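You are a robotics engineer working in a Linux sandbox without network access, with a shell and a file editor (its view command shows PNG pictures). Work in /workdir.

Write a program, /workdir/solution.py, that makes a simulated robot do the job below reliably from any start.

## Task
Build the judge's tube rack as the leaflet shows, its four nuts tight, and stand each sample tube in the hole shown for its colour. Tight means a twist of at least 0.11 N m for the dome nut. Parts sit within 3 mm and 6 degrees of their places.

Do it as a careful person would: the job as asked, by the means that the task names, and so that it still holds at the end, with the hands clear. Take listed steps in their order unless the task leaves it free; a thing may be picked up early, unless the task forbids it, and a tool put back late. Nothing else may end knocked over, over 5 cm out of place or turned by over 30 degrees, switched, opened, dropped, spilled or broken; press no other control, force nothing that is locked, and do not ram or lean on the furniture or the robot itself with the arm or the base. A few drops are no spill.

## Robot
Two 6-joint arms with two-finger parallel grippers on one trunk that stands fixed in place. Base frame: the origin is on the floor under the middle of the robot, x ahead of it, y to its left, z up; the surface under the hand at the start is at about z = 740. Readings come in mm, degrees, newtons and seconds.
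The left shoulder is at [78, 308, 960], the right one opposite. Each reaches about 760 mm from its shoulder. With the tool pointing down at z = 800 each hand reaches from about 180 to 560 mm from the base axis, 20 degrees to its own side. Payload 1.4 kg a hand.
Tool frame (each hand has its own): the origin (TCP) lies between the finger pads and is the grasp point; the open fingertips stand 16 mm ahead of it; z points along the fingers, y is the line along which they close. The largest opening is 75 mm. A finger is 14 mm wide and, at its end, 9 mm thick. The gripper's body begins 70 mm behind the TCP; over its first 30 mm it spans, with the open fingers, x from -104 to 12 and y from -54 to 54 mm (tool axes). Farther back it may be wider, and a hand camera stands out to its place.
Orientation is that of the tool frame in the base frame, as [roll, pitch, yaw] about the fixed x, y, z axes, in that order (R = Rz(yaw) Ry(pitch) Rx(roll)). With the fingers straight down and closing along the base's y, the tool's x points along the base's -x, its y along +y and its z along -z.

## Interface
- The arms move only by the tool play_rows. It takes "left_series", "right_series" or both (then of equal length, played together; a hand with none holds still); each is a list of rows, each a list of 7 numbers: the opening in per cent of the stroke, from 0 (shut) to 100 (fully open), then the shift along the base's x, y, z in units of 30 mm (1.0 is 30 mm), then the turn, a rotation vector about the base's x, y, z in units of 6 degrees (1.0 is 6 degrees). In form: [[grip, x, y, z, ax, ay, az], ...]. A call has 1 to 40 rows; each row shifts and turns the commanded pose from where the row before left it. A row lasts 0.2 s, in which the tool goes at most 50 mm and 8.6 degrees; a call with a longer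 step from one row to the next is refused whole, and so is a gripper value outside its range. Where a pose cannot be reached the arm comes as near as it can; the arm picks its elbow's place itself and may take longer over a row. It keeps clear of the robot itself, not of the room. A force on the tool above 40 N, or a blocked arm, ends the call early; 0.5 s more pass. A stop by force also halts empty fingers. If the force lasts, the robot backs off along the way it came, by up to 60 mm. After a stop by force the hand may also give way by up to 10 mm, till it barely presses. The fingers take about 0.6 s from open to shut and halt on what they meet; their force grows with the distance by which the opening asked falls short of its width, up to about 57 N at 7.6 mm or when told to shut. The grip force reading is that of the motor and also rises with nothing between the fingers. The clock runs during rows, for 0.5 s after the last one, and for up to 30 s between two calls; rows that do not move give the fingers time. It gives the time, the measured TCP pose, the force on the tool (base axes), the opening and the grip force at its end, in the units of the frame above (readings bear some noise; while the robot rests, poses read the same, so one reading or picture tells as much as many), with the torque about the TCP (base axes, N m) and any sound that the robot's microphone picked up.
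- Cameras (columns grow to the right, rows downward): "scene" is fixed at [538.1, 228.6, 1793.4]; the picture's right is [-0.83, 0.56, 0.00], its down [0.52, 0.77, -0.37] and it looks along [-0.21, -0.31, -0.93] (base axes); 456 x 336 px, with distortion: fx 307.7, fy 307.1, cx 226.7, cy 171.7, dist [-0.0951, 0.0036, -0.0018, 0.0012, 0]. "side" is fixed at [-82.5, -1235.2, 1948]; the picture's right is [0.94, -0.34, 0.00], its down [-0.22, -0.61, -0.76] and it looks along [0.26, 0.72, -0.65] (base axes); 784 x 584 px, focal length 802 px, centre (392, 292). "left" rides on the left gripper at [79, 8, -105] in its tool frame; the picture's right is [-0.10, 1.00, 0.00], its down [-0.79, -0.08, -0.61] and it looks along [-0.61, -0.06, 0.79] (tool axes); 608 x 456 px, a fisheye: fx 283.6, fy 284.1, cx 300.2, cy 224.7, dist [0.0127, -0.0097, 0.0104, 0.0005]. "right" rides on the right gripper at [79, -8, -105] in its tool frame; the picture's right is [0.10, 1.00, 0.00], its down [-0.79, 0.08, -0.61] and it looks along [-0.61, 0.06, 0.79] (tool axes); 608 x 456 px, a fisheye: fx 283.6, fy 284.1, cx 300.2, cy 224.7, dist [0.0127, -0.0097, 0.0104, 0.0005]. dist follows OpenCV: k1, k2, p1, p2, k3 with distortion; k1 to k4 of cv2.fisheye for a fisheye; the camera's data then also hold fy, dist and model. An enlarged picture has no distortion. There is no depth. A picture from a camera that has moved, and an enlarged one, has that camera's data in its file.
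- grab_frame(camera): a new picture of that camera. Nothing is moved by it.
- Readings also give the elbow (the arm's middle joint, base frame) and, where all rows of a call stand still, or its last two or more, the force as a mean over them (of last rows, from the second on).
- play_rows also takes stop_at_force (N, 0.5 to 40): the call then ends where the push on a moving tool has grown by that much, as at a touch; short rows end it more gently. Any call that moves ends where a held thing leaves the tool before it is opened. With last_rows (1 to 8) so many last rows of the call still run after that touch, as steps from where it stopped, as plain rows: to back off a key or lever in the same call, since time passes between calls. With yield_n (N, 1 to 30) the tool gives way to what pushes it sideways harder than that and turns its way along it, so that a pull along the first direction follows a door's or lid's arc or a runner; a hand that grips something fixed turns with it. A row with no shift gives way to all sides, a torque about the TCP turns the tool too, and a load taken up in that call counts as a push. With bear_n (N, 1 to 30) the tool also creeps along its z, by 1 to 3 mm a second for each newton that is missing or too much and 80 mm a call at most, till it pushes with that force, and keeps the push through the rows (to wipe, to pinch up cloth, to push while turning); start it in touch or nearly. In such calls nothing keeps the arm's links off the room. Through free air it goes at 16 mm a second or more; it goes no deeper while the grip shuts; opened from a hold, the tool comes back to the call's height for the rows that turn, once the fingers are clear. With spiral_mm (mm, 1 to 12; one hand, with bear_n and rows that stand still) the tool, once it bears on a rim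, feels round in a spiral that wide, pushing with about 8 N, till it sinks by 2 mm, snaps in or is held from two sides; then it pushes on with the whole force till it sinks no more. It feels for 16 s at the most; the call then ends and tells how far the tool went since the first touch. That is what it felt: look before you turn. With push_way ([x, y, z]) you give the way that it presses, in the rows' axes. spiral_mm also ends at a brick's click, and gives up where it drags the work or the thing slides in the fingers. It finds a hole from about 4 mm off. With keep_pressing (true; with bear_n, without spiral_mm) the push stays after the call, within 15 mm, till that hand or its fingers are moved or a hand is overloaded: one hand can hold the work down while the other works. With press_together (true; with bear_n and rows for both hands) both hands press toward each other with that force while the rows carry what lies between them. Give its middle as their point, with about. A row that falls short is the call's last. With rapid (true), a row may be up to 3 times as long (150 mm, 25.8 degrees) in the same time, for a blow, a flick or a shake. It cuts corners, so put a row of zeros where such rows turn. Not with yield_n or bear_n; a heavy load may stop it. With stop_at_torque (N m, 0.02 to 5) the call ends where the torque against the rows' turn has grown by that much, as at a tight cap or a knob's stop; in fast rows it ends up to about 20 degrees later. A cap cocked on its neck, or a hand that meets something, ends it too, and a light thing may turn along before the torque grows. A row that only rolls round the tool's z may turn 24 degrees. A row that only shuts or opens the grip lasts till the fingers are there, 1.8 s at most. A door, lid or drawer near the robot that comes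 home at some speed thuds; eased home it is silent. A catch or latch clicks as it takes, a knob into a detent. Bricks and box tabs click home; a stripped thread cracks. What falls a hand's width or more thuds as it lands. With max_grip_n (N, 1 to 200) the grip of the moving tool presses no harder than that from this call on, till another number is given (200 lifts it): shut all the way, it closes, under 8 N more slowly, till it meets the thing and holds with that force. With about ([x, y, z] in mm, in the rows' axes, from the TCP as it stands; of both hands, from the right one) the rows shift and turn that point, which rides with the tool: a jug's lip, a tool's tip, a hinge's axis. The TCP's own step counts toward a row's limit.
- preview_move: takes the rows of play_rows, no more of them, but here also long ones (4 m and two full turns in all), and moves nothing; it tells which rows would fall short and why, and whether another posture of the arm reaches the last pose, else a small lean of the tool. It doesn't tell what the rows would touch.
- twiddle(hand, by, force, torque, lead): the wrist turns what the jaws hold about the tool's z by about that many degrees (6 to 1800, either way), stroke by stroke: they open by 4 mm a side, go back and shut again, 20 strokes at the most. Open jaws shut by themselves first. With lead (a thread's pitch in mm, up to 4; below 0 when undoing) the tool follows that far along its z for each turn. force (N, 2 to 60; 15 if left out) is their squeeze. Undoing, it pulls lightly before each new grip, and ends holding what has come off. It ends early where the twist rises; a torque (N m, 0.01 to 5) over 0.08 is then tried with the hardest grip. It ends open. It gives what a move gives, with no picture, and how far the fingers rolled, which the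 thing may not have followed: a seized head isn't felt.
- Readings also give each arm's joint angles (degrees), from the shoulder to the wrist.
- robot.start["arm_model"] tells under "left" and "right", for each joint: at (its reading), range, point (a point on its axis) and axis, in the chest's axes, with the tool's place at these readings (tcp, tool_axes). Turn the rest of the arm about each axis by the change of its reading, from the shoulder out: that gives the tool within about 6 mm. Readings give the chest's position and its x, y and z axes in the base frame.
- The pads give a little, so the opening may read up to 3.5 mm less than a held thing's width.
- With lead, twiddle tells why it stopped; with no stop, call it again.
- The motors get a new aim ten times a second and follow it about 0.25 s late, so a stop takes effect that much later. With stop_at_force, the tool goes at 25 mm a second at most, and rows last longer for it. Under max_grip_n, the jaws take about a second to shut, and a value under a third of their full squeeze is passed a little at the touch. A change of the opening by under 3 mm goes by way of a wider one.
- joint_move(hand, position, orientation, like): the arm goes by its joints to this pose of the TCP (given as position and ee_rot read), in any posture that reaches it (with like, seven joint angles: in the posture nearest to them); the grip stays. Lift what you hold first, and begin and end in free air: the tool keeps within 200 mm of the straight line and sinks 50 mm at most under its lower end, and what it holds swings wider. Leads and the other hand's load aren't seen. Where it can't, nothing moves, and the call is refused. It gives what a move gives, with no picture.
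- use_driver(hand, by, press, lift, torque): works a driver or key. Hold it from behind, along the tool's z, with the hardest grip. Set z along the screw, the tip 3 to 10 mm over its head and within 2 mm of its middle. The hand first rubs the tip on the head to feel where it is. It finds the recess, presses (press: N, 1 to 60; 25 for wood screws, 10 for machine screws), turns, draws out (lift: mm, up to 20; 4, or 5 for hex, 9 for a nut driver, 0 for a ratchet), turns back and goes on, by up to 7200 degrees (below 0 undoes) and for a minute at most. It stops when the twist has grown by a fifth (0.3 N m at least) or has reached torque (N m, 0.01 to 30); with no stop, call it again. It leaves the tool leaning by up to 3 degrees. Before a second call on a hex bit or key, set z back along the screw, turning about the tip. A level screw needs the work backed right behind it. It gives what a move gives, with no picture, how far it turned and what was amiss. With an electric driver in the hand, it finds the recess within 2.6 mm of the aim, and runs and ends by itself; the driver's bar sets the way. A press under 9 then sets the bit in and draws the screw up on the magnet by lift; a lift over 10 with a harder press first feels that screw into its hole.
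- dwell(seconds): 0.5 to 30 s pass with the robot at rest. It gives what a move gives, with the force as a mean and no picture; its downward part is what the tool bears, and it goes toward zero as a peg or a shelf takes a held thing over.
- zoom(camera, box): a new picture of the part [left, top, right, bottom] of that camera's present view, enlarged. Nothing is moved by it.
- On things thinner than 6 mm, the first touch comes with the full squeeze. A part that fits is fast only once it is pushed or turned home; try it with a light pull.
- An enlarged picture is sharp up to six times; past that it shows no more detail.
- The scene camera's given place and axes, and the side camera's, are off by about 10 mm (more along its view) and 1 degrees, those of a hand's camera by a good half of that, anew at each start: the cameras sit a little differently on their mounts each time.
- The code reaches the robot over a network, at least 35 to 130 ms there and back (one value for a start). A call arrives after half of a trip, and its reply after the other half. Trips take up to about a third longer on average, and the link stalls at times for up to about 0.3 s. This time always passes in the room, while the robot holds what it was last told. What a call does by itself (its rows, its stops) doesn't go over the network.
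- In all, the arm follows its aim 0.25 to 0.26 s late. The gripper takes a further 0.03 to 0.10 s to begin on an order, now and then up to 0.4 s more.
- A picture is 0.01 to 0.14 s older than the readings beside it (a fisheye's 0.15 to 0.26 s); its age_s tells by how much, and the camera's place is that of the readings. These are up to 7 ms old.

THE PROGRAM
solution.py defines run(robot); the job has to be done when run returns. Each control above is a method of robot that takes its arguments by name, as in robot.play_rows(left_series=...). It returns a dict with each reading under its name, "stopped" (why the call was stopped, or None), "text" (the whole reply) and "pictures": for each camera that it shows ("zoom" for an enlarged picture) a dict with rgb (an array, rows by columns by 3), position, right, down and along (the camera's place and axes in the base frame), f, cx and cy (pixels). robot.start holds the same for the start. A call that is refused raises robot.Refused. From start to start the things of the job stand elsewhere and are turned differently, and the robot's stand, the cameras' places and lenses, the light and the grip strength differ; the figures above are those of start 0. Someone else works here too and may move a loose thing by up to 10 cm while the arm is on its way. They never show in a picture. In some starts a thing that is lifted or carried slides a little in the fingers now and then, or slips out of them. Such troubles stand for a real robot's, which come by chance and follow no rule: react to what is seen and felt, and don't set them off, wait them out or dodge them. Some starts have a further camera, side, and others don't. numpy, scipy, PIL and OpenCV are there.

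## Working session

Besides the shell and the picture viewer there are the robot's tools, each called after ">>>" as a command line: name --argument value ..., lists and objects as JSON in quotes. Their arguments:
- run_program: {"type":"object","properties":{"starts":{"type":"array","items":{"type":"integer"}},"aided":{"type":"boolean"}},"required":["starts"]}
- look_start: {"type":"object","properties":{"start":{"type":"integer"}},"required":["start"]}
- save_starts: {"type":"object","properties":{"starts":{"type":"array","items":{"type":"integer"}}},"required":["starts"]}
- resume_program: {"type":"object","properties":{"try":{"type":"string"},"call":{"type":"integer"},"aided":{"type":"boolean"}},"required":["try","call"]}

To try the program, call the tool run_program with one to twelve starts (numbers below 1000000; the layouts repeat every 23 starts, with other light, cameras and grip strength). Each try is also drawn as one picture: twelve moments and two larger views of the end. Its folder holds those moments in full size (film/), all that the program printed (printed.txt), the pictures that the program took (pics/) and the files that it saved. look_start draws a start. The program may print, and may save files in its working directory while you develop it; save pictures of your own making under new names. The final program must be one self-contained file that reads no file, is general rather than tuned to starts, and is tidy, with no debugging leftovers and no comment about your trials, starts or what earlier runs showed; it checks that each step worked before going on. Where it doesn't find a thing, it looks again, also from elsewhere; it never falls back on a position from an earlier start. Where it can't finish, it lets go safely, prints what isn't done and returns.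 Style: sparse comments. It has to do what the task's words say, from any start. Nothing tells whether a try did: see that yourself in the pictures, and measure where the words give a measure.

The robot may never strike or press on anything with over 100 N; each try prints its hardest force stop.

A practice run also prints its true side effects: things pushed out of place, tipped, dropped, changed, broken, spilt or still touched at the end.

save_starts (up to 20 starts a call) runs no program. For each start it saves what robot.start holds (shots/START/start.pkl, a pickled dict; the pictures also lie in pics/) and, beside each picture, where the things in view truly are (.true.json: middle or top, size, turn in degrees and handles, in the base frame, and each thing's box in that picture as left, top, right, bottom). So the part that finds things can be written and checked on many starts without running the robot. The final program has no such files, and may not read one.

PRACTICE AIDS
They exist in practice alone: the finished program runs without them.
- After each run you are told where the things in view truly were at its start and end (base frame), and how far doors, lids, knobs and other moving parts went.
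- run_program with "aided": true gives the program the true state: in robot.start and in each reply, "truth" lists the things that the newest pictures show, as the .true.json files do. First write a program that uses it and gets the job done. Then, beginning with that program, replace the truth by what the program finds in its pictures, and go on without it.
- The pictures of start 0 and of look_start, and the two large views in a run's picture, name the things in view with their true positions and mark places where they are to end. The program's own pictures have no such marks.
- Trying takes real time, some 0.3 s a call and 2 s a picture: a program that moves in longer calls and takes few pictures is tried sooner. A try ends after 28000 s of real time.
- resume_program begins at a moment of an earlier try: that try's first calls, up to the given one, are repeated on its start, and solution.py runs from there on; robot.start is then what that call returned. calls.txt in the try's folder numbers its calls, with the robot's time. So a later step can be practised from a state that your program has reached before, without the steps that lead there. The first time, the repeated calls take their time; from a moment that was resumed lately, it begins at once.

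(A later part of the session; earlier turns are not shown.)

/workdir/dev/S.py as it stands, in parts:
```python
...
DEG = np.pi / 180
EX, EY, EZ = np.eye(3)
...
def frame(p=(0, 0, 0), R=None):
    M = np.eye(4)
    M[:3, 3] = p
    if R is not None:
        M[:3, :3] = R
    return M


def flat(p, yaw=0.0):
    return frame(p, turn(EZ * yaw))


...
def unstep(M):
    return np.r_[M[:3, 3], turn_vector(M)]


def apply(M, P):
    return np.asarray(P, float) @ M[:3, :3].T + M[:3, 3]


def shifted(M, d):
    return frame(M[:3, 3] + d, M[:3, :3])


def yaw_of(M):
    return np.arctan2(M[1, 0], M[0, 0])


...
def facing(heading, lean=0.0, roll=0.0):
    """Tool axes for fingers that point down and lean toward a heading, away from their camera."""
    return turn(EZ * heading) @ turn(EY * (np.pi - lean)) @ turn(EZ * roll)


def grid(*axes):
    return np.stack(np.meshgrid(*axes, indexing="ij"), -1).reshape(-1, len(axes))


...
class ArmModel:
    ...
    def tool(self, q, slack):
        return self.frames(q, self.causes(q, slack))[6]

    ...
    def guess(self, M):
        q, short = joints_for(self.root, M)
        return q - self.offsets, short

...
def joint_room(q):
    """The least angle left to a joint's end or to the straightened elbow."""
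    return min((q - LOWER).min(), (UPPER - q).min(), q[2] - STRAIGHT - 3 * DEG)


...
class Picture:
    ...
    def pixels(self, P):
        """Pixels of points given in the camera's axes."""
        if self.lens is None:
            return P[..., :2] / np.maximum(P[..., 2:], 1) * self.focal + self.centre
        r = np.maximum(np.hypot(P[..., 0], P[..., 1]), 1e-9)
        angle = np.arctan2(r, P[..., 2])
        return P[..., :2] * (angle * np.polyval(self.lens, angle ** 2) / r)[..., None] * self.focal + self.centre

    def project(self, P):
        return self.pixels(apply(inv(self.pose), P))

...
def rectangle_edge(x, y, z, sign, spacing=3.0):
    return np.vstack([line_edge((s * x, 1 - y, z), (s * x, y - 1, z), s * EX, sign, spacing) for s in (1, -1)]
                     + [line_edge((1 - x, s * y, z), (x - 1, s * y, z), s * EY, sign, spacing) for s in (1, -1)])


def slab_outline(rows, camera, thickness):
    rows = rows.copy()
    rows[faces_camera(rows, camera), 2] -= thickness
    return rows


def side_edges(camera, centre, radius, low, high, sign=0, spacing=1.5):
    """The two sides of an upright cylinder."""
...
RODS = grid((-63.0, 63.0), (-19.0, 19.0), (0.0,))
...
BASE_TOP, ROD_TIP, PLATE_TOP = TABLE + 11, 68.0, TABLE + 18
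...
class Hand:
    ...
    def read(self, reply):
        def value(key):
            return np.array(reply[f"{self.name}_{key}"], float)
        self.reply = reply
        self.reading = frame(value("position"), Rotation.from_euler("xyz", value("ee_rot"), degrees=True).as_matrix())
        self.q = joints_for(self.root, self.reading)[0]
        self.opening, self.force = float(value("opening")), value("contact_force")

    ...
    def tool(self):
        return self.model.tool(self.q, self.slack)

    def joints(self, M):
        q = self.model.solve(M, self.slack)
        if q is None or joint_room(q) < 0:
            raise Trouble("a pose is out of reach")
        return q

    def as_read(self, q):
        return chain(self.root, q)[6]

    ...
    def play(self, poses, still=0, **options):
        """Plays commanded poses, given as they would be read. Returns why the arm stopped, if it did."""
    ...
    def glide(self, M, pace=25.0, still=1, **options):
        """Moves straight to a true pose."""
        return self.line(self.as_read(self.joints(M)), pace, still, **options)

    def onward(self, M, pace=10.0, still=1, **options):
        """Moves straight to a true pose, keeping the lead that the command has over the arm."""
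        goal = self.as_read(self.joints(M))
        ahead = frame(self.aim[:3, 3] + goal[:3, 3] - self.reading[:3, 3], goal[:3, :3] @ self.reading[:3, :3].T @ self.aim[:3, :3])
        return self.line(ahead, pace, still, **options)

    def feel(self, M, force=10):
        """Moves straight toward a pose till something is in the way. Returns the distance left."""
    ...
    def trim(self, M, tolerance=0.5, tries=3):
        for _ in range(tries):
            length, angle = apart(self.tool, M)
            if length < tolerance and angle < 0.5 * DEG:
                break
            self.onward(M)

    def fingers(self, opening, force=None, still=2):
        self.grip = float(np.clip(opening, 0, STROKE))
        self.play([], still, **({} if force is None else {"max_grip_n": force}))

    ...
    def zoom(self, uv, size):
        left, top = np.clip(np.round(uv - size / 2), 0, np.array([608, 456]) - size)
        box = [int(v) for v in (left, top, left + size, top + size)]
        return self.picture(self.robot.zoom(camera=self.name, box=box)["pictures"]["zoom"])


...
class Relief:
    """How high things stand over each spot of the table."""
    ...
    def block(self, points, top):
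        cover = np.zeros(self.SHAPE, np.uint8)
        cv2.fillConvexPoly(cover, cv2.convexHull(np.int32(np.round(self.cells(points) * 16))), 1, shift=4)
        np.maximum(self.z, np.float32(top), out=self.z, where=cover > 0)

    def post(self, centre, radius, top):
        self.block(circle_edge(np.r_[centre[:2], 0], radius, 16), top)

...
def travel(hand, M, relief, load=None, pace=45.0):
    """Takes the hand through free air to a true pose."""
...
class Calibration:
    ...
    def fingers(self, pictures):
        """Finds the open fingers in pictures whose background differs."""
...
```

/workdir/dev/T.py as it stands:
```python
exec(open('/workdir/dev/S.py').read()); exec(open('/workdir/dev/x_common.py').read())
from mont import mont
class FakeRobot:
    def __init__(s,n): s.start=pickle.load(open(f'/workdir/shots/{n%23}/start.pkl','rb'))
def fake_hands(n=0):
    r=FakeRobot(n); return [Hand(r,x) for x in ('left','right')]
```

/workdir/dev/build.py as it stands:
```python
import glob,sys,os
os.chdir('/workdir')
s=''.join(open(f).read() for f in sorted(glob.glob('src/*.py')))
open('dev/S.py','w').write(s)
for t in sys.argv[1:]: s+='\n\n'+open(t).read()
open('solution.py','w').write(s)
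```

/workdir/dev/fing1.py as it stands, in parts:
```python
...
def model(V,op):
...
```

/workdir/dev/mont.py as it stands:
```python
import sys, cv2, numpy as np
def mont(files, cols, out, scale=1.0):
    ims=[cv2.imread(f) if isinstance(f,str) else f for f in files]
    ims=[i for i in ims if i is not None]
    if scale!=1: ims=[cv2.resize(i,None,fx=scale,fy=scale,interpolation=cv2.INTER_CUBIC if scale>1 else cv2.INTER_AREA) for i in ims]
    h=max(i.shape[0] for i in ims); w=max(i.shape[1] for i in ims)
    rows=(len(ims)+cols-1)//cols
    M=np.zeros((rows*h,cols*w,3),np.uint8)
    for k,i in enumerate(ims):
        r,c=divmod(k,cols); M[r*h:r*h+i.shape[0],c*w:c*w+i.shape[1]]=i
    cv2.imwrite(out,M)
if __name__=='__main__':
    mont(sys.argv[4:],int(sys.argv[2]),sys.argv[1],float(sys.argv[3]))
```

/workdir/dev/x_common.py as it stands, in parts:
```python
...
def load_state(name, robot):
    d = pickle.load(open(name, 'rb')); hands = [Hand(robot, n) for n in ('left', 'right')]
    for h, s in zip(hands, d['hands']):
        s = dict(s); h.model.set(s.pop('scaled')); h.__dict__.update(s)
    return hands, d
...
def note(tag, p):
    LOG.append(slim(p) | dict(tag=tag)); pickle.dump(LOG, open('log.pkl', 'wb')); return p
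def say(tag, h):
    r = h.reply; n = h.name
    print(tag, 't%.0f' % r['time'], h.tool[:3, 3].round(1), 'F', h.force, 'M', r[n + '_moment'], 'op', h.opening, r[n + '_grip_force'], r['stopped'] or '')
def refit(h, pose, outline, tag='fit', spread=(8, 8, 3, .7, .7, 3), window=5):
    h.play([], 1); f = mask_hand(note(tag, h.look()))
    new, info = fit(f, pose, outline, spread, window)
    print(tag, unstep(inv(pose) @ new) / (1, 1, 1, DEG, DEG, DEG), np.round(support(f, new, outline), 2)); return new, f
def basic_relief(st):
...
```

```bash
cd /workdir && cat dev/x_a.py dev/x_c.py dev/x_d.py dev/x_e.py; ls runs; ls shots/1 shots/1/pics; cat shots/1/pics/*scene.true.json | head -c 3000
```

```text
def run(robot):
    hands, st = load_state('/workdir/dev/state1.pkl', robot); h = hands[0]; G = st['G']
    base = st['marks'][2][1]
    for k, (xy, length) in enumerate((((313, 214), 14), ((293, 168), 38))):
        p = apply(G, (*xy, 740)); grasp = frame(p + EZ * (19 if length == 14 else 36), facing(np.arctan2(p[1] - 300, p[0] - 60)))
        h.grip = 34
        h.swing([h.joints(shifted(grasp, EZ * 130))])
        h.glide(shifted(grasp, EZ * 40), still=2); h.trim(shifted(grasp, EZ * 40)); h.play([], 1)
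        f = note('above', h.look()); note('above z', h.zoom(f.project(p + EZ * length / 2), 110))
        h.glide(grasp); h.trim(grasp); say('down', h)
        note('down z', h.zoom(f.pixels(apply(inv(h.model.mount), (0, 0, 14))), 120))
        h.fingers(0, 25); say('shut', h)
        held = inv(h.tool) @ frame(p); 
        h.glide(shifted(grasp, EZ * 130)); say('up', h)
        note('held z', h.zoom(f.pixels(apply(inv(h.model.mount), (0, 0, 14))), 120))
        held[:2, 3] = 0
        rod = RODS[k]; best = None
        relief = Relief()
        for c in RODS:
            if c is not rod and norm(c - rod) > 1: relief.post(apply(base, c), 3, 819)
        for a in np.arange(-130, 50, 10):
            M = frame(apply(base, rod), facing(a * DEG)) @ frame((0, 0, -held[2, 3])); q, short = h.model.guess(M)
            if short > -5 or joint_room(q) < 10 * DEG: continue
            P = np.vstack(arm_points(h, q, 22)); m = max([m for m in (0, 4, 8, 14) if relief.headroom(P, m) > 1], default=-99)
            if best is None or m - abs(q[5]) * 3 > best[0]: best = (m - abs(q[5]) * 3, a, m)
        print('heading', best)
        R = facing(best[1] * DEG)
        over = lambda z: frame(apply(base, rod + EZ * (z + held[2, 3])), R)
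        h.swing([h.joints(over(110))]); h.glide(over(80), still=2)
        for z in (80, 72):
            h.trim(over(z)); h.play([], 1)
            f = mask_hand(note('over', h.look()))
            pose, info = fit(f, base, base_outline, (6, 6, 3, .5, .5, 2), 5)
            print('base', unstep(inv(base) @ pose) / (1, 1, 1, DEG, DEG, DEG), support(f, pose, base_outline)); base = pose
            note('over z', h.zoom(f.project(apply(base, rod + EZ * 72)), 120))
        h.trim(over(71), 0.4); say('ready', h)
        for z in (62, 30, 2):
            h.onward(over(z), stop_at_force=12); say('in %d' % z, h)
            note('in z', h.zoom(f.project(apply(base, rod + EZ * 72)), 120))
        h.fingers(22); say('open', h)
        h.glide(over(110)); note('done', h.look())
        save_state(f'state{k}.pkl', hands, G=G, base=base, marks=st['marks'])
def run(robot):
    hands, st = load_state('/workdir/dev/state1.pkl', robot); L, R = hands
    for h in hands: h.read(robot.start); h.aim = h.reading
    h = L; relief = basic_relief(st)
    near, far, base = [M for k, M in st['marks']]
    # far plate by two holes
    def hole_pose(P, depth, lean=45 * DEG):
        R_ = P[:3, :3] @ facing(90 * DEG, lean)
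        return frame(apply(P, (-16, -14.5, -depth)), R_) @ frame((-6.7, 0, -16))
    h.grip = 27
    travel(h, hole_pose(far, -50), relief); far, f = refit(h, far, plate_outline)
    note('stand', h.zoom(f.project(apply(far, (0, -45, 0))), 260))
    h.glide(hole_pose(far, -12)); h.trim(hole_pose(far, -12)); far, f = refit(h, far, plate_outline)
    h.trim(hole_pose(far, -3)); h.onward(hole_pose(far, 6), stop_at_force=8); say('in holes', h); print(hole_pose(far, 6)[:3, 3])
    note('holes', h.zoom(f.pixels(apply(inv(h.model.mount), (0, 0, 14))), 160))
    h.fingers(0, 25); say('shut', h)
    h.onward(shifted(h.tool, EZ * 25)); say('up', h)
    note('lifted', h.zoom(f.pixels(apply(inv(h.model.mount), (0, 0, 14))), 260))
    refit(h, shifted(far, EZ * 25), plate_outline, 'held', (5, 5, 8, 8, 8, 3))
    h.onward(shifted(h.tool, -EZ * 25), stop_at_force=8); h.fingers(27); h.glide(hole_pose(far, -90))
    # near plate by its edges
    h.grip = 70
    edge_pose = lambda P, z, lean=25 * DEG: frame(apply(P, (-10, 0, z)), P[:3, :3] @ facing(0, lean)) @ frame((-6.7, 0, -16))
    travel(h, edge_pose(near, 50), relief); near, f = refit(h, near, plate_outline)
    h.glide(edge_pose(near, 10)); h.trim(edge_pose(near, 10)); near, f = refit(h, near, plate_outline)
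    h.onward(edge_pose(near, -8), stop_at_force=8); say('edge', h); print(edge_pose(near, -8)[:3, 3])
    note('edge', h.zoom(f.pixels(apply(inv(h.model.mount), (0, 0, 14))), 260))
    h.fingers(0, 40); say('shut', h); held = inv(h.tool) @ near
    h.onward(shifted(h.tool, EZ * 70)); say('up', h)
    P, f = refit(h, h.tool @ held, plate_outline, 'held', (3, 3, 3, 3, 3, 2)); held = inv(h.tool) @ P
    over = lambda z: base @ flat((0, 0, z + 4), np.pi) @ inv(held)
    print(yaw_of(base) / DEG, yaw_of(near) / DEG)
    over = lambda z: base @ flat((0, 0, z + 4), 0) @ inv(held)
    travel(h, over(100), relief, apply(held, SLAB[:, :3])); h.glide(over(80)); h.trim(over(80)); h.play([], 1)
    f = note('over', h.look()); note('over z', h.zoom(f.project(apply(base, (-30, 0, 50))), 330))
    h.trim(over(71), .4)
    for z in (60, 1):
        h.onward(over(z), stop_at_force=12); say('in', h); print(over(z)[:3, 3])
    h.fingers(68); h.glide(over(110)); note('placed', h.look())
    # drag the far plate
    h.grip = 27; relief = basic_relief(st)
    travel(h, hole_pose(far, -40), relief); far, f = refit(h, far, plate_outline)
    note('stand', h.zoom(f.project(apply(far, (0, -45, 0))), 260))
    h.trim(hole_pose(far, -3)); h.onward(hole_pose(far, 4), stop_at_force=8); say('in holes', h)
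    goal = far @ flat((0, -100, 0), 25 * DEG)
    h.onward(hole_pose(goal, 4), stop_at_force=15); say('dragged', h)
    h.glide(hole_pose(goal, -60)); refit(h, goal, plate_outline, 'dragged')
    save_state('state.pkl', hands, **{k: st[k] for k in ('G', 'marks')})
def run(robot):
    hands, st = load_state('/workdir/runs/012_start1/state.pkl', robot); L, R = hands
    h = L; relief = basic_relief(st)
    near, far, base = [M for k, M in st['marks']]
    p = np.array([286, 379, 740.]); h.grip = 40
    tipzoom = lambda tag, size=120: note(tag, h.zoom(f.pixels(apply(inv(h.model.mount), (0, 0, 14))), size))
    travel(h, frame((400, 379, 775), facing(175 * DEG * 0 + 100 * DEG, 0)) @ frame((0, 0, -40)), relief)
    f = h.look(); note('nut side', h.zoom(f.project(p + EZ * 8), 80))
    grasp = frame(p + EZ * 19.5, facing(20 * DEG))
    travel(h, shifted(grasp, EZ * 40), relief); h.trim(shifted(grasp, EZ * 40)); h.play([], 1)
    f = h.look(); note('nut', h.zoom(f.project(p + EZ * 8), 80))
    h.glide(shifted(grasp, EZ * 5)); h.trim(grasp); tipzoom('down')
    h.fingers(0, 25); say('shut', h); tipzoom('shut')
    h.glide(shifted(grasp, EZ * 100)); tipzoom('held')
    save_state('state0.pkl', hands, **{k: st[k] for k in ('G', 'marks')})
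def run(robot):
    hands, st = load_state('/workdir/runs/013_start1/state0.pkl', robot); L, R = hands
    h = L; relief = basic_relief(st)
    near, far, base = [M for k, M in st['marks']]
    rod = RODS[1]; Rr = facing(-35 * DEG)
    over = lambda z: frame(apply(base, rod + EZ * (z + 19.5)), Rr)
    tipzoom = lambda tag, size=120: note(tag, h.zoom(f.pixels(apply(inv(h.model.mount), (0, 0, 14))), size))
    travel(h, over(100), relief); h.glide(over(82)); h.trim(over(82))
    outline = lambda cam: np.vstack([slab_outline(rectangle_edge(74, 29, 4, 1), cam, 12)] + [side_edges(cam, c, 2.45, 6, 66, 0, 4) for c in RODS])
    base, f = refit(h, base, outline); tipzoom('over')
    h.trim(over(73)); base, f = refit(h, base, outline); h.trim(over(70), .3); say('ready', h); print(over(68)[:3, 3])
    print('left', h.feel(over(58), 8)); say('on', h); tipzoom('on')
    for i in range(4):
        r = robot.twiddle(hand='left', by=720, lead=0.8, torque=0.15); h.read(r); h.aim = h.reading; h.grip = h.opening; say('tw', h)
        print([l for l in r['text'].split('\n') if not l.startswith(('left_', 'right_', 'chest', 'time'))], turn_vector(h.tool[:3, :3] @ Rr.T) / DEG); tipzoom('tw')
        if r['stopped']: break
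    save_state('state0.pkl', hands, **{k: st[k] for k in ('G', 'marks')})
002_start1
004_start1
005_start1
006_start0
006_start1
006_start7
007_start10
008_start1
009_start1
009_start13
009_start15
009_start2
009_start9
010_start1
011_start1
012_start1
013_start1
014_start1
shots/1:
pics
start.pkl

shots/1/pics:
000_left.json
000_left.png
000_left.true.json
000_right.json
000_right.png
000_right.true.json
000_scene.json
000_scene.png
000_scene.true.json
000_side.json
000_side.png
000_side.true.json
{"time_s": 0.0, "things": [{"name": "rack base", "centre": [352.0, 1.0, 779.0], "size": [148.0, 72.0, 79.0], "yaw": -148.0, "tilt": 0, "foot_top_z": [740.0, 819.0], "box": [291, 158, 359, 199]}, {"name": "short spacer", "centre": [483.0, 324.0, 755.0], "size": [12.0, 12.0, 14.0], "yaw": 112.0, "tilt": 0, "foot_top_z": [748.0, 762.0], "box": [205, 231, 212, 240]}, {"name": "long spacer", "centre": [293.0, 168.0, 759.0], "size": [12.0, 12.0, 38.0], "yaw": -58.0, "tilt": 0, "foot_top_z": [740.0, 778.0], "box": [329, 211, 337, 231]}, {"name": "short spacer", "centre": [601.0, 416.0, 747.0], "size": [12.0, 12.0, 14.0], "yaw": -83.0, "tilt": 0, "foot_top_z": [740.0, 754.0], "box": [123, 240, 130, 251]}, {"name": "long spacer", "centre": [317.0, 287.0, 759.0], "size": [12.0, 12.0, 38.0], "yaw": -167.0, "tilt": 0, "foot_top_z": [740.0, 778.0], "box": [297, 236, 306, 258]}, {"name": "short spacer", "centre": [313.0, 214.0, 747.0], "size": [12.0, 12.0, 14.0], "yaw": -167.0, "tilt": 0, "foot_top_z": [740.0, 754.0], "box": [312, 230, 318, 239]}, {"name": "long spacer", "centre": [396.0, 205.0, 767.0], "size": [12.0, 12.0, 38.0], "yaw": 69.0, "tilt": 0, "foot_top_z": [748.0, 786.0], "box": [274, 204, 281, 224]}, {"name": "short spacer", "centre": [675.0, 289.0, 747.0], "size": [12.0, 12.0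, 14.0], "yaw": -85.0, "tilt": 0, "foot_top_z": [740.0, 754.0], "box": [136, 204, 142, 213]}, {"name": "long spacer", "centre": [618.0, 201.0, 759.0], "size": [12.0, 12.0, 38.0], "yaw": -26.0, "tilt": 0, "foot_top_z": [740.0, 778.0], "box": [181, 186, 187, 203]}, {"name": "holed acrylic plate", "centre": [508.0, 63.0, 756.0], "size": [148.0, 58.0, 4.0], "yaw": -92.0, "tilt": 0, "foot_top_z": [754.0, 758.0], "box": [228, 171, 278, 199]}, {"name": "holed acrylic plate", "centre": [598.0, 60.0, 756.0], "size": [148.0, 58.0, 4.0], "yaw": -92.0, "tilt": 0, "foot_top_z": [754.0, 758.0], "box": [195, 164, 246, 190]}, {"name": "blue-capped sample tube", "centre": [363.0, -178.0, 802.0], "size": [17.0, 17.0, 112.0], "yaw": -68.0, "tilt": 0, "foot_top_z": [746.0, 858.0], "box": [337, 126, 347, 156]}, {"name": "blue-capped sample tube", "centre": [333.0, -238.0, 802.0], "size": [17.0, 17.0, 112.0], "yaw": -68.0, "tilt": 0, "foot_top_z": [746.0, 858.0], "box": [354, 123, 363, 151]}, {"name": "green-capped sample tube", "centre": [300.0, -155.0, 802.0], "size": [17.0, 17.0, 112.0], "yaw": -68.0, "tilt": 0, "foot_top_z": [746.0, 858.0], "box": [360, 131, 370, 162]}, {"name": "green-capped sample tube", "centre": [379.0, -220.0, 802.0], "size": [17.0, 17.0, 112.0], "yaw": -68.0, "tilt": 0, "foot_top_z": [746.0, 858.0], "box": [336, 122, 344, 150]}, {"name": "yellow-capped sample tube", "centre": [346.0, -136.0, 802.0], "size": [17.0, 17.0, 112.0], "yaw": -68.0, "tilt": 0, "foot_top_z": [746.0, 858.0], "box": [340, 131, 350, 161]}]}
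```

View /workdir/start0/pics/000_side.png

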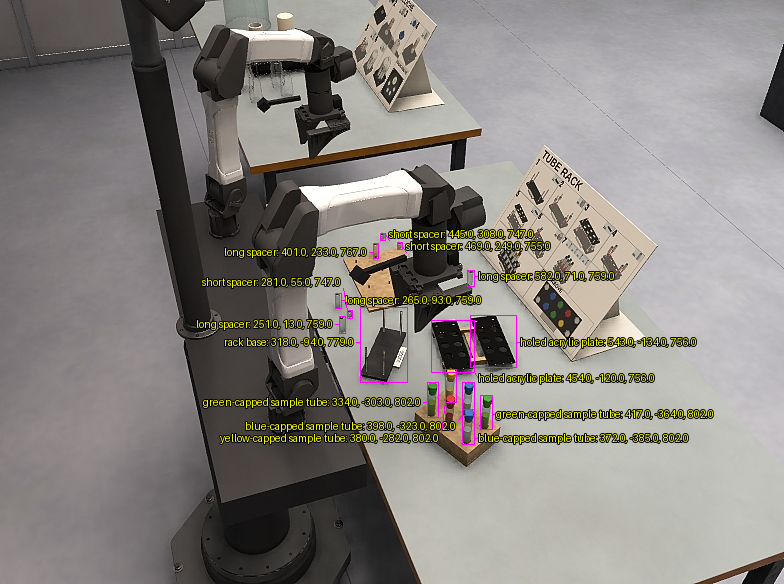

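```bash
cd /workdir && cat > dev/x_f.py <<'EOF'
def run(robot):
    hands, st = load_state('/workdir/dev/state2.pkl', robot); L, R = hands
    for h in hands: h.read(robot.start); h.aim = h.reading
    h = R; relief = Relief()
    near, far, base = [M for k, M in st['marks']]
    relief.block(grid((400, 560), (-260, -60)), 860)
    for c in RODS: relief.post(apply(base, c), 3, 819)
    rod = min(RODS, key=lambda c: norm(apply(base, c) - (60, -400, 750)))
    p = apply(base, rod + EZ * 52); print('rod', p)
    heading = np.arctan2(p[1] + 300, p[0] - 60)
    for lean in (30, 40, 50, 60):
        g = frame(p, facing(heading, lean * DEG)); print(lean, h.model.guess(shifted(g, EZ * 60))[1])
    Rg = facing(heading, 45 * DEG)
    at = lambda z: frame(apply(base, rod + EZ * (50 + z)), Rg) @ frame((0, 0, -6))
    h.grip = 30
    travel(h, at(55), relief); base, f = refit(h, base, base_outline)
    h.glide(at(30)); h.trim(at(30)); base, f = refit(h, base, base_outline)
    h.glide(at(0)); h.trim(at(0)); say('down', h)
    h.fingers(0, 60); say('shut', h); held = inv(h.tool) @ base
    h.onward(shifted(h.tool, EZ * 25)); say('up', h)
    P, f = refit(h, h.tool @ held, base_outline, 'held', (3, 3, 3, 4, 4, 3))
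    note('held z', h.zoom(f.project(P[:3, 3]), 400))
    goal = flat((560, -400, BASE_TOP + 25), yaw_of(base) - 40 * DEG)
    h.glide(goal @ inv(held)); say('moved', h)
    P, f = refit(h, h.tool @ held, base_outline, 'held', (3, 3, 3, 4, 4, 3))
    print('left', h.feel(shifted(goal, -EZ * 26) @ inv(held))); say('set', h)
    h.fingers(30); h.glide(shifted(h.tool, EZ * 50))
    P, f = refit(h, shifted(goal, -EZ * 25), base_outline, 'placed')
EOF
python3 dev/build.py dev/x_f.py; tail -5 runs/009_start2/calls.txt
```

```text
66 94.2 s play_rows
67 94.2 s grab_frame
68 96.5 s play_rows
69 96.5 s grab_frame
70 101.5 s play_rows
```

View /workdir/shots/2/pics/000_scene.png

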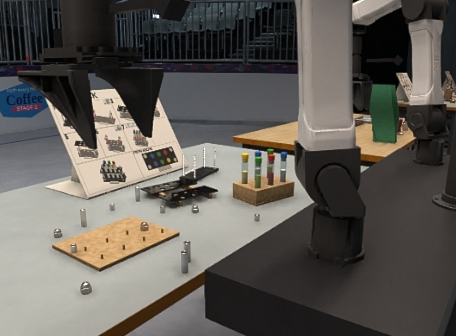

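>>> resume_program --try "009_start2" --call 70

```text
start 2: the program crashed; ended at 101 s after 0 calls; force stops 0; side effects: none; picture: runs/015_start2/film.png
truly, at the start (base frame, mm): rack base middle [704.0, -208.0, 779.0], turned 99.0 degrees; short spacer middle [557.0, 101.0, 747.0], turned 135.0 degrees; long spacer middle [667.0, 78.0, 759.0], turned 98.0 degrees; short spacer middle [666.0, 162.0, 747.0], turned -160.0 degrees; long spacer middle [324.0, 288.0, 759.0], turned 6.0 degrees; short spacer middle [352.0, 11.0, 747.0], turned -111.0 degrees; long spacer middle [346.0, 255.0, 759.0], turned -90.0 degrees; short spacer middle [526.0, 366.0, 755.0], turned -92.0 degrees; long spacer middle [633.0, 267.0, 759.0], turned 50.0 degrees; holed acrylic plate middle [570.0, -11.0, 756.0], turned -102.0 degrees; holed acrylic plate middle [658.0, -30.0, 756.0], turned -102.0 degrees; blue-capped sample tube middle [454.0, -154.0, 802.0], turned -106.0 degrees; blue-capped sample tube middle [393.0, -184.0, 802.0], turned -106.0 degrees; green-capped sample tube middle [417.0, -97.0, 802.0], turned -106.0 degrees; green-capped sample tube middle [442.0, -197.0, 802.0], turned -106.0 degrees; yellow-capped sample tube middle [466.0, -110.0, 802.0], turned -106.0 degrees
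truly, at the end (base frame, mm): rack base middle [704.0, -208.0, 779.0], turned 99.0 degrees; short spacer middle [557.0, 101.0, 747.0], turned 135.0 degrees; long spacer middle [667.0, 78.0, 759.0], turned 98.0 degrees; short spacer middle [666.0, 162.0, 747.0], turned -160.0 degrees; long spacer middle [324.0, 288.0, 759.0], turned 6.0 degrees; short spacer middle [352.0, 11.0, 747.0], turned -111.0 degrees; long spacer middle [346.0, 255.0, 759.0], turned -90.0 degrees; short spacer middle [526.0, 366.0, 755.0], turned -92.0 degrees; long spacer middle [633.0, 267.0, 759.0], turned 50.0 degrees; holed acrylic plate middle [570.0, -11.0, 756.0], turned -102.0 degrees; holed acrylic plate middle [658.0, -30.0, 756.0], turned -102.0 degrees; blue-capped sample tube middle [454.0, -154.0, 802.0], turned -106.0 degrees; blue-capped sample tube middle [393.0, -184.0, 802.0], turned -106.0 degrees; green-capped sample tube middle [417.0, -97.0, 802.0], turned -106.0 degrees; green-capped sample tube middle [442.0, -197.0, 802.0], turned -106.0 degrees; yellow-capped sample tube middle [466.0, -110.0, 802.0], turned -106.0 degrees
Traceback (most recent call last):
  File "solution.py", line 816, in run
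    hands, st = load_state('/workdir/dev/state2.pkl', robot); L, R = hands
                ^^^^^^^^^^
NameError: name 'load_state' is not defined
```

```bash
cd /workdir && python3 dev/build.py dev/x_common.py dev/x_f.py
```

```text
(no output)
```

>>> resume_program --try "009_start2" --call 70

```text
start 2: the program ran to its end; ended at 129 s after 26 calls; force stops 0; side effects: none; picture: runs/016_start2/film.png
truly, at the start (base frame, mm): rack base middle [704.0, -208.0, 779.0], turned 99.0 degrees; short spacer middle [557.0, 101.0, 747.0], turned 135.0 degrees; long spacer middle [667.0, 78.0, 759.0], turned 98.0 degrees; short spacer middle [666.0, 162.0, 747.0], turned -160.0 degrees; long spacer middle [324.0, 288.0, 759.0], turned 6.0 degrees; short spacer middle [352.0, 11.0, 747.0], turned -111.0 degrees; long spacer middle [346.0, 255.0, 759.0], turned -90.0 degrees; short spacer middle [526.0, 366.0, 755.0], turned -92.0 degrees; long spacer middle [633.0, 267.0, 759.0], turned 50.0 degrees; holed acrylic plate middle [570.0, -11.0, 756.0], turned -102.0 degrees; holed acrylic plate middle [658.0, -30.0, 756.0], turned -102.0 degrees; blue-capped sample tube middle [454.0, -154.0, 802.0], turned -106.0 degrees; blue-capped sample tube middle [393.0, -184.0, 802.0], turned -106.0 degrees; green-capped sample tube middle [417.0, -97.0, 802.0], turned -106.0 degrees; green-capped sample tube middle [442.0, -197.0, 802.0], turned -106.0 degrees; yellow-capped sample tube middle [466.0, -110.0, 802.0], turned -106.0 degrees
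truly, at the end (base frame, mm): rack base middle [581.0, -396.0, 779.0], turned 61.0 degrees; short spacer middle [557.0, 101.0, 747.0], turned 135.0 degrees; long spacer middle [667.0, 78.0, 759.0], turned 98.0 degrees; short spacer middle [666.0, 162.0, 747.0], turned -160.0 degrees; long spacer middle [324.0, 288.0, 759.0], turned 6.0 degrees; short spacer middle [352.0, 11.0, 747.0], turned -111.0 degrees; long spacer middle [346.0, 255.0, 759.0], turned -90.0 degrees; short spacer middle [526.0, 366.0, 755.0], turned -92.0 degrees; long spacer middle [633.0, 267.0, 759.0], turned 50.0 degrees; holed acrylic plate middle [570.0, -11.0, 756.0], turned -102.0 degrees; holed acrylic plate middle [658.0, -30.0, 756.0], turned -102.0 degrees; blue-capped sample tube middle [454.0, -154.0, 802.0], turned -106.0 degrees; blue-capped sample tube middle [393.0, -184.0, 802.0], turned -106.0 degrees; green-capped sample tube middle [417.0, -97.0, 802.0], turned -106.0 degrees; green-capped sample tube middle [442.0, -197.0, 802.0], turned -106.0 degrees; yellow-capped sample tube middle [466.0, -110.0, 802.0], turned -106.0 degrees
rod [ 678.32 -285.    803.  ]
30 17.090878633682394
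40 -24.765768882383156
50 -64.24915949900208
60 -99.32263989652023
fit [ 0.06  1.77  0.65 -1.8  -0.09  0.05] [0.87 1.  ]
fit [-0.06  0.14 -0.77 -0.59  0.15 -0.38] [0.86 1.  ]
down t114 [ 669.8 -285.5  803.9] F [-0.3 -0.4  1.2] M [0.0, 0.02, 0.0] op 30.6 0.1 
shut t115 [ 669.7 -285.   804. ] F [4.  0.3 2.5] M [0.05, 0.34, 0.05] op 4.0 57.2 
up t117 [ 657.9 -287.6  811.7] F [-0.4  0.1 -7.1] M [-0.21, -0.06, -0.01] op 4.1 57.0 
held [-1.69 -1.55 -1.76 -3.42  0.89 -3.27] [0.71 0.92]
moved t121 [ 492.  -435.5  818.6] F [ 3.  -0.8 -6.8] M [-0.22, 0.21, -0.01] op 4.1 57.0 
held [-1.55 -1.46 -1.16 -1.96  0.8  -2.92] [0.64 0.92]
left 0.0
set t125 [ 507.9 -441.9  805.3] F [ 0.6 -0.9 -1.9] M [0.08, -0.24, -0.1] op 3.5 57.1 
placed [-1.94  0.03 -1.28 -1.45  0.28 -0.65] [0.87 1.  ]
```

```bash
cd /workdir
tail -2 runs/013_start1/calls.txt; cat runs/014_start1/printed.txt | cut -c1-260
cat > dev/x_g.py <<'EOF'
def run(robot):
    hands, st = load_state('/workdir/runs/013_start1/state0.pkl', robot); L, R = hands
    h = L; relief = basic_relief(st)
    near, far, base = [M for k, M in st['marks']]
    rod = RODS[1]
    over = lambda z, a=-35: frame(apply(base, rod + EZ * (z + 19.5)), facing(a * DEG))
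    tipzoom = lambda tag, size=120: note(tag, h.zoom(f.pixels(apply(inv(h.model.mount), (0, 0, 14))), size))
    print([(a, np.round(joint_room(h.model.guess(over(66, a))[0]) / DEG), round(h.model.guess(over(66, a))[1])) for a in range(-180, 90, 30)])
    travel(h, over(100), relief); h.glide(over(82)); h.trim(over(82))
    outline = lambda cam: np.vstack([slab_outline(rectangle_edge(74, 29, 4, 1), cam, 12)] + [side_edges(cam, c, 2.45, 6, 56, 0, 4) for c in RODS])
    base, f = refit(h, base, outline)
    h.trim(over(73)); base, f = refit(h, base, outline); h.trim(over(70), .3); say('ready', h)
    h.onward(over(58), 4); say('on', h); tipzoom('on')
    z = h.tool[2, 3] - base[2, 3] - 19.5; print('z', z)
    def arc(a, b, z0, z1, per=8):
        n = int(np.ceil(abs(b - a) / per))
        return [h.as_read(h.joints(over(z0 + (z1 - z0) * t, a + (b - a) * t))) for t in np.arange(1, n + 1) / n]
    z -= 1
    h.play(arc(-35, -125, z - 1, z - 1), 1); say('first', h)
    for i in range(14):
        h.fingers(26); h.play(arc(-125, -5, z, z), 1); h.trim(over(z, -5)); say('back', h)
        if i % 2 == 0: tipzoom('open'); base, f = refit(h, base, outline)
        h.fingers(0, 15); s = h.play(arc(-5, -125, z, z - .3), 1, stop_at_torque=.25); say('turned', h); print(np.round(unstep(inv(h.aim) @ h.reading) / (1, 1, 1, DEG, DEG, DEG), 1))
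        z -= .27
        if s: break
    h.fingers(26); h.glide(over(z + 30, -125)); tipzoom('end')
    # turn the base by another rod
    rod = RODS[0]; h.grip = 26
    travel(h, over(85, -20), relief); base, f = refit(h, base, outline); h.glide(over(48, -20)); h.trim(over(48, -20)); h.fingers(0, 60); say('rod', h)
    for a in (-20, -25, -30, -35):
        h.play(arc(a, a - 5, 48, 48, 1.5), 2); say('rod turn', h); print(np.round(unstep(inv(h.aim) @ h.reading) / (1, 1, 1, DEG, DEG, DEG), 1))
    h.fingers(26)
    for a in (-40, -45):
        h.play(arc(a, a - 5, 48, 48, 1.5), 2); say('free turn', h); print(np.round(unstep(inv(h.aim) @ h.reading) / (1, 1, 1, DEG, DEG, DEG), 1))
    h.glide(over(100, -50))
EOF
python3 dev/build.py dev/x_common.py dev/x_g.py
```

```text
157 206.9 s play_rows
158 206.9 s zoom
fit [-1.7  -0.68  1.07  0.6   0.34  0.25] [0.82 1.  ]
fit [ 1.26  0.19 -0.26  0.11 -0.12 -0.04] [0.8 1. ]
ready t224 [423.1  21.3 842.2] F [-0.5  0.6 -1.9] M [0.0, -0.03, -0.02] op 16.7 23.1 
[422.96  20.79 839.76]
left 5.624571796694762
on t227 [424.9  19.6 834.9] F [-3.2  2.4 -0.9] M [-0.06, -0.02, 0.0] op 16.7 23.6 stopped in row 2 (left hand): the force on the tool changed by as much as was asked; the commanded pose now lies on the row's line, as far along as the tool got
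tw t253 [419.1  15.8 834.7] F [1.9 2.1 0.4] M [-0.18, -0.03, -0.02] op 14.6 13.6 the arm has no room for the strokes
['fingers rolled: 103.0', 'strokes: 5', 'stopped: the arm has no room for the strokes'] [   0.05    0.18 -123.94]
```

>>> resume_program --try "013_start1" --call 158

```text
start 1: the program ran to its end; ended at 425 s after 137 calls; force stops 0; side effects: none; picture: runs/017_start1/film.png
truly, at the start (base frame, mm): rack base middle [352.0, 1.0, 779.0], turned -148.0 degrees; short spacer middle [483.0, 324.0, 755.0], turned 112.0 degrees; long spacer middle [293.0, 168.0, 759.0], turned -58.0 degrees; short spacer middle [601.0, 416.0, 747.0], turned -83.0 degrees; long spacer middle [317.0, 287.0, 759.0], turned -167.0 degrees; short spacer middle [313.0, 214.0, 747.0], turned -167.0 degrees; long spacer middle [396.0, 205.0, 767.0], turned 69.0 degrees; short spacer middle [675.0, 289.0, 747.0], turned -85.0 degrees; long spacer middle [618.0, 201.0, 759.0], turned -26.0 degrees; holed acrylic plate middle [508.0, 63.0, 756.0], turned -92.0 degrees; holed acrylic plate middle [598.0, 60.0, 756.0], turned -92.0 degrees; blue-capped sample tube middle [363.0, -178.0, 802.0], turned -68.0 degrees; blue-capped sample tube middle [333.0, -238.0, 802.0], turned -68.0 degrees; green-capped sample tube middle [300.0, -155.0, 802.0], turned -68.0 degrees; green-capped sample tube middle [379.0, -220.0, 802.0], turned -68.0 degrees; yellow-capped sample tube middle [346.0, -136.0, 802.0], turned -68.0 degrees
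truly, at the end (base frame, mm): rack base middle [354.0, -1.0, 779.0], turned -150.0 degrees; short spacer middle [483.0, 324.0, 755.0], turned 112.0 degrees; long spacer middle [293.0, 168.0, 759.0], turned -58.0 degrees; short spacer middle [601.0, 416.0, 747.0], turned -83.0 degrees; long spacer middle [317.0, 287.0, 759.0], turned -167.0 degrees; short spacer middle [313.0, 214.0, 747.0], turned -167.0 degrees; long spacer middle [396.0, 205.0, 767.0], turned 69.0 degrees; short spacer middle [675.0, 289.0, 747.0], turned -85.0 degrees; long spacer middle [618.0, 201.0, 759.0], turned -26.0 degrees; holed acrylic plate middle [358.0, -8.0, 753.0], turned -150.0 degrees; holed acrylic plate middle [597.0, 59.0, 756.0], turned -92.0 degrees; blue-capped sample tube middle [363.0, -178.0, 802.0], turned -68.0 degrees; blue-capped sample tube middle [333.0, -238.0, 802.0], turned -68.0 degrees; green-capped sample tube middle [300.0, -155.0, 802.0], turned -68.0 degrees; green-capped sample tube middle [379.0, -220.0, 802.0], turned -68.0 degrees; yellow-capped sample tube middle [346.0, -136.0, 802.0], turned -68.0 degrees
0.8 836. ] F [-3.3  1.2 -0.7] M [0.04, -0.04, 0.03] op 26.2 0.1 
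turned t313 [424.1  20.6 835.8] F [ 2.6 -1.7  1.1] M [0.01, -0.04, 0.04] op 0.0 38.3 
[-1.5 -0.  -1.   0.   0.3 -0.1]
back t320 [425.2  21.2 835.1] F [-0.2  0.9 -0.7] M [0.04, 0.01, 0.01] op 26.4 0.0 
fit [-0.03  0.27  0.12  0.13  0.06 -0.04] [0.79 0.78]
turned t328 [424.1  21.1 836.2] F [ 0.7  0.8 -0.8] M [0.0, 0.01, 0.0] op 0.4 38.3 
[-0.9 -0.5 -1.1  0.2  0.2 -0.2]
back t335 [424.7  21.8 834.9] F [-4.1  1.   0.1] M [0.0, -0.03, -0.03] op 26.2 0.2 
turned t341 [425.3  20.9 836.1] F [-1.6  1.5 -0.6] M [-0.01, -0.02, 0.04] op 0.0 10.3 
[-0.8  0.6 -1.6 -0.   0.2 -0.4]
back t347 [424.6  20.7 834.5] F [ 3.7 -3.3 -0.1] M [0.03, 0.01, -0.02] op 25.8 0.0 
fit [-0.04  0.41  0.78  0.08 -0.25  0.03] [0.79 0.78]
turned t354 [425.3  21.4 836.4] F [ 3.1 -2.7 -0.4] M [0.09, 0.04, 0.03] op 0.0 9.7 
[-0.8 -0.1 -1.6  0.   0.1 -0.4]
back t362 [425.2  20.7 835.3] F [ 8.5 -6.6 -1.1] M [0.02, -0.02, 0.02] op 26.0 0.1 
turned t368 [425.9  20.6 838. ] F [-1.9  2.  -1. ] M [0.0, -0.04, 0.04] op 0.1 9.7 
[-1.   1.  -3.5 -0.3  0.2 -0.1]
back t376 [426.2  19.9 836. ] F [ 2.2 -1.7  1.4] M [0.01, -0.01, 0.0] op 25.8 0.1 
fit [ 0.28 -0.4  -0.74 -0.18  0.2   0.03] [0.79 0.78]
turned t383 [425.   20.8 835.7] F [ 4.2 -3.5 -1. ] M [0.03, 0.01, 0.01] op 0.0 9.9 
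[-0.2  0.3 -2.  -0.3  0.1 -0.4]
back t391 [424.   20.7 833.4] F [-5.1  2.6 -2. ] M [-0.01, -0.01, -0.01] op 26.3 0.1 
turned t397 [425.4  17.9 836.5] F [-5.3  6.5  0.7] M [0.0, -0.02, -0.03] op 0.9 0.1 stopped in row 15 (left hand): the held thing left the tool; the commanded pose is now the measured one
[ 0. -0.  0. -0.  0. -0.]
fit [-0.43  3.26 -2.29  0.84  0.87 -2.03] [0.79 0.91]
rod t411 [405.2  48.1 819.4] F [-1.   1.6  0.1] M [0.02, 0.16, -0.04] op 3.6 50.0 
rod turn t413 [405.8  48.9 819. ] F [-3.9  1.6 -0.1] M [0.08, 0.03, 0.17] op 3.6 49.8 
[ 0.1  0.1  0.3  0.1  0.1 -1. ]
rod turn t415 [405.7  49.  819.1] F [-3.3  1.7  0.1] M [0.06, 0.0, 0.1] op 3.6 49.9 
[ 0.3  0.2  0.4  0.2  0.1 -0.9]
rod turn t416 [405.9  49.2 819.1] F [ 3.5 -2.6  1.7] M [0.17, 0.03, 0.04] op 3.6 50.2 
[ 0.3  0.6  0.3  0.2  0.  -0.7]
rod turn t418 [406.   49.  819.4] F [ 3.6 -1.9 -0.6] M [0.14, -0.01, 0.07] op 4.2 49.9 
[ 0.1  0.5  0.1 -0.  -0.  -0.6]
free turn t421 [406.   49.3 819.9] F [ 2.9 -1.4 -0.2] M [0.03, -0.02, 0.01] op 25.7 0.0 
[ 0.5  0.6 -0.4 -0.1  0.1 -0.2]
free turn t423 [405.8  50.8 818.9] F [ 3.7 -2.3 -0.8] M [-0.04, -0.03, 0.01] op 25.7 0.2 
[ 1.9  1.4  0.6  0.   0.4 -0.5]
```

```bash
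cd /workdir && head -32 runs/017_start1/printed.txt | cut -c1-200; cd dev; python3 - <<'EOF'
from T import *
L=pickle.load(open('../runs/017_start1/log.pkl','rb'))
ims=[d['rgb'][:,:,::-1] for d in L if d['tag'] in('on','open','end')]
mont(ims[:4]+[L[-1]['rgb'][:,:,::-1]],5,'m.png',0.6)
EOF
```

```text
[(-180, np.float64(-23.0), -94), (-150, np.float64(9.0), -76), (-120, np.float64(25.0), -54), (-90, np.float64(20.0), -34), (-60, np.float64(16.0), -22), (-30, np.float64(15.0), -19), (0, np.float64(1
fit [-1.91 -0.61  0.99  0.66  0.52  0.32] [0.82 1.  ]
fit [ 1.67  0.24 -0.13  0.14 -0.19 -0.23] [0.81 1.  ]
ready t223 [422.3  21.3 840.2] F [ 4.5 -2.3 -1. ] M [0.0, 0.01, -0.04] op 16.5 23.3 
on t225 [423.1  20.1 836.1] F [ 5.1 -3.   6.8] M [-0.06, -0.03, -0.04] op 16.5 23.7 
z 64.73661505637335
first t228 [423.7  21.  836.7] F [ 4.1 -3.1  2.8] M [-0.05, 0.02, 0.03] op 16.5 23.3 
back t235 [423.1  20.8 835.7] F [ 3.3 -3.  -0.3] M [0.01, 0.0, -0.02] op 26.5 0.1 
fit [ 0.34 -0.28  2.01 -0.76 -0.79  0.07] [0.8  0.79]
turned t242 [423.8  20.8 836.8] F [-0.9  1.5 -0.8] M [-0.02, 0.01, 0.0] op 0.0 1.2 
[-0.9 -0.3 -0.4 -0.1  0.2 -0.2]
back t249 [423.6  20.4 836.5] F [ 3.3 -2.2 -2.4] M [-0.03, 0.02, 0.04] op 26.0 0.1 
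turned t255 [423.9  20.7 836.5] F [ 2.8 -3.1 -0.9] M [0.01, 0.03, 0.02] op 0.0 9.3 
[-1.4 -0.2 -0.3  0.   0.3 -0.2]
back t263 [423.3  20.9 834.6] F [ 4.3 -3.2 -0.9] M [0.04, 0.04, -0.04] op 26.2 0.0 
fit [ 0.33  0.41  0.95 -0.09 -0.35 -0.12] [0.8  0.79]
turned t270 [424.6  20.  836.2] F [ 5.5 -5.5 -0.5] M [0.04, 0.05, 0.0] op 0.4 38.8 
[-0.9  0.1  0.  -0.1  0.1 -0.2]
back t278 [424.4  19.9 836.3] F [-5.3  4.3 -0.2] M [-0.06, -0.03, 0.01] op 26.2 0.1 
turned t284 [424.9  20.6 837. ] F [ 2.5 -2.5 -0.3] M [0.0, 0.0, 0.03] op 0.0 38.4 
[-0.5  0.  -1.  -0.1  0.2 -0.3]
back t292 [426.1  18.7 838.1] F [ 2.9 -2.8  0.9] M [0.06, 0.01, 0.02] op 25.9 0.0 
fit [-0.48 -1.05 -0.58 -0.2  -0.01  0.06] [0.8  0.78]
turned t299 [425.4  20.8 837.1] F [-2.6  3.7 -0.5] M [-0.03, -0.01, 0.04] op 0.0 11.5 
[-1.   0.8 -1.7  0.   0.1 -0.3]
back t307 [425.   20.8 836. ] F [-3.3  1.2 -0.7] M [0.04, -0.04, 0.03] op 26.2 0.1 
turned t313 [424.1  20.6 835.8] F [ 2.6 -1.7  1.1] M [0.01, -0.04, 0.04] op 0.0 38.3 
[-1.5 -0.  -1.   0.   0.3 -0.1]
back t320 [425.2  21.2 835.1] F [-0.2  0.9 -0.7] M [0.04, 0.01, 0.01] op 26.4 0.0 
fit [-0.03  0.27  0.12  0.13  0.06 -0.04] [0.79 0.78]
turned t328 [424.1  21.1 836.2] F [ 0.7  0.8 -0.8] M [0.0, 0.01, 0.0] op 0.4 38.3 
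[-0.9 -0.5 -1.1  0.2  0.2 -0.2]
```

View /workdir/dev/m.png

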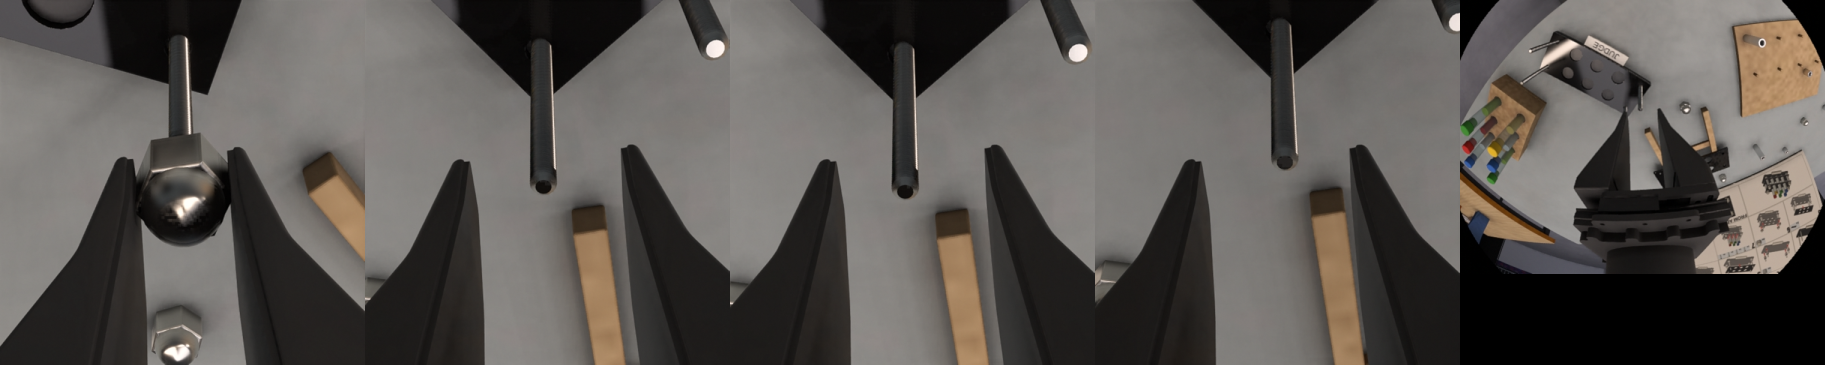

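```bash
cd /workdir/dev; python3 - <<'EOF'
from T import *
ims=[]
for r,tags in (('013_start1',('nut side','nut','held')),('014_start1',('over','on','tw')),('010_start1',('above z','over z'))):
    L=pickle.load(open(f'../runs/{r}/log.pkl','rb'))
    print([d['tag'] for d in L])
    ims+=[d['rgb'][:,:,::-1] for d in L if d['tag'] in tags]
mont(ims[:12],4,'m.png',0.75)
EOF
```

```text
['nut side', 'nut', 'down', 'shut', 'held']
['fit', 'over', 'fit', 'on', 'tw']
['above', 'above z', 'down z', 'held z', 'over', 'over z', 'over', 'over z', 'in z', 'in z', 'in z', 'done', 'above', 'above z', 'down z', 'held z']
```

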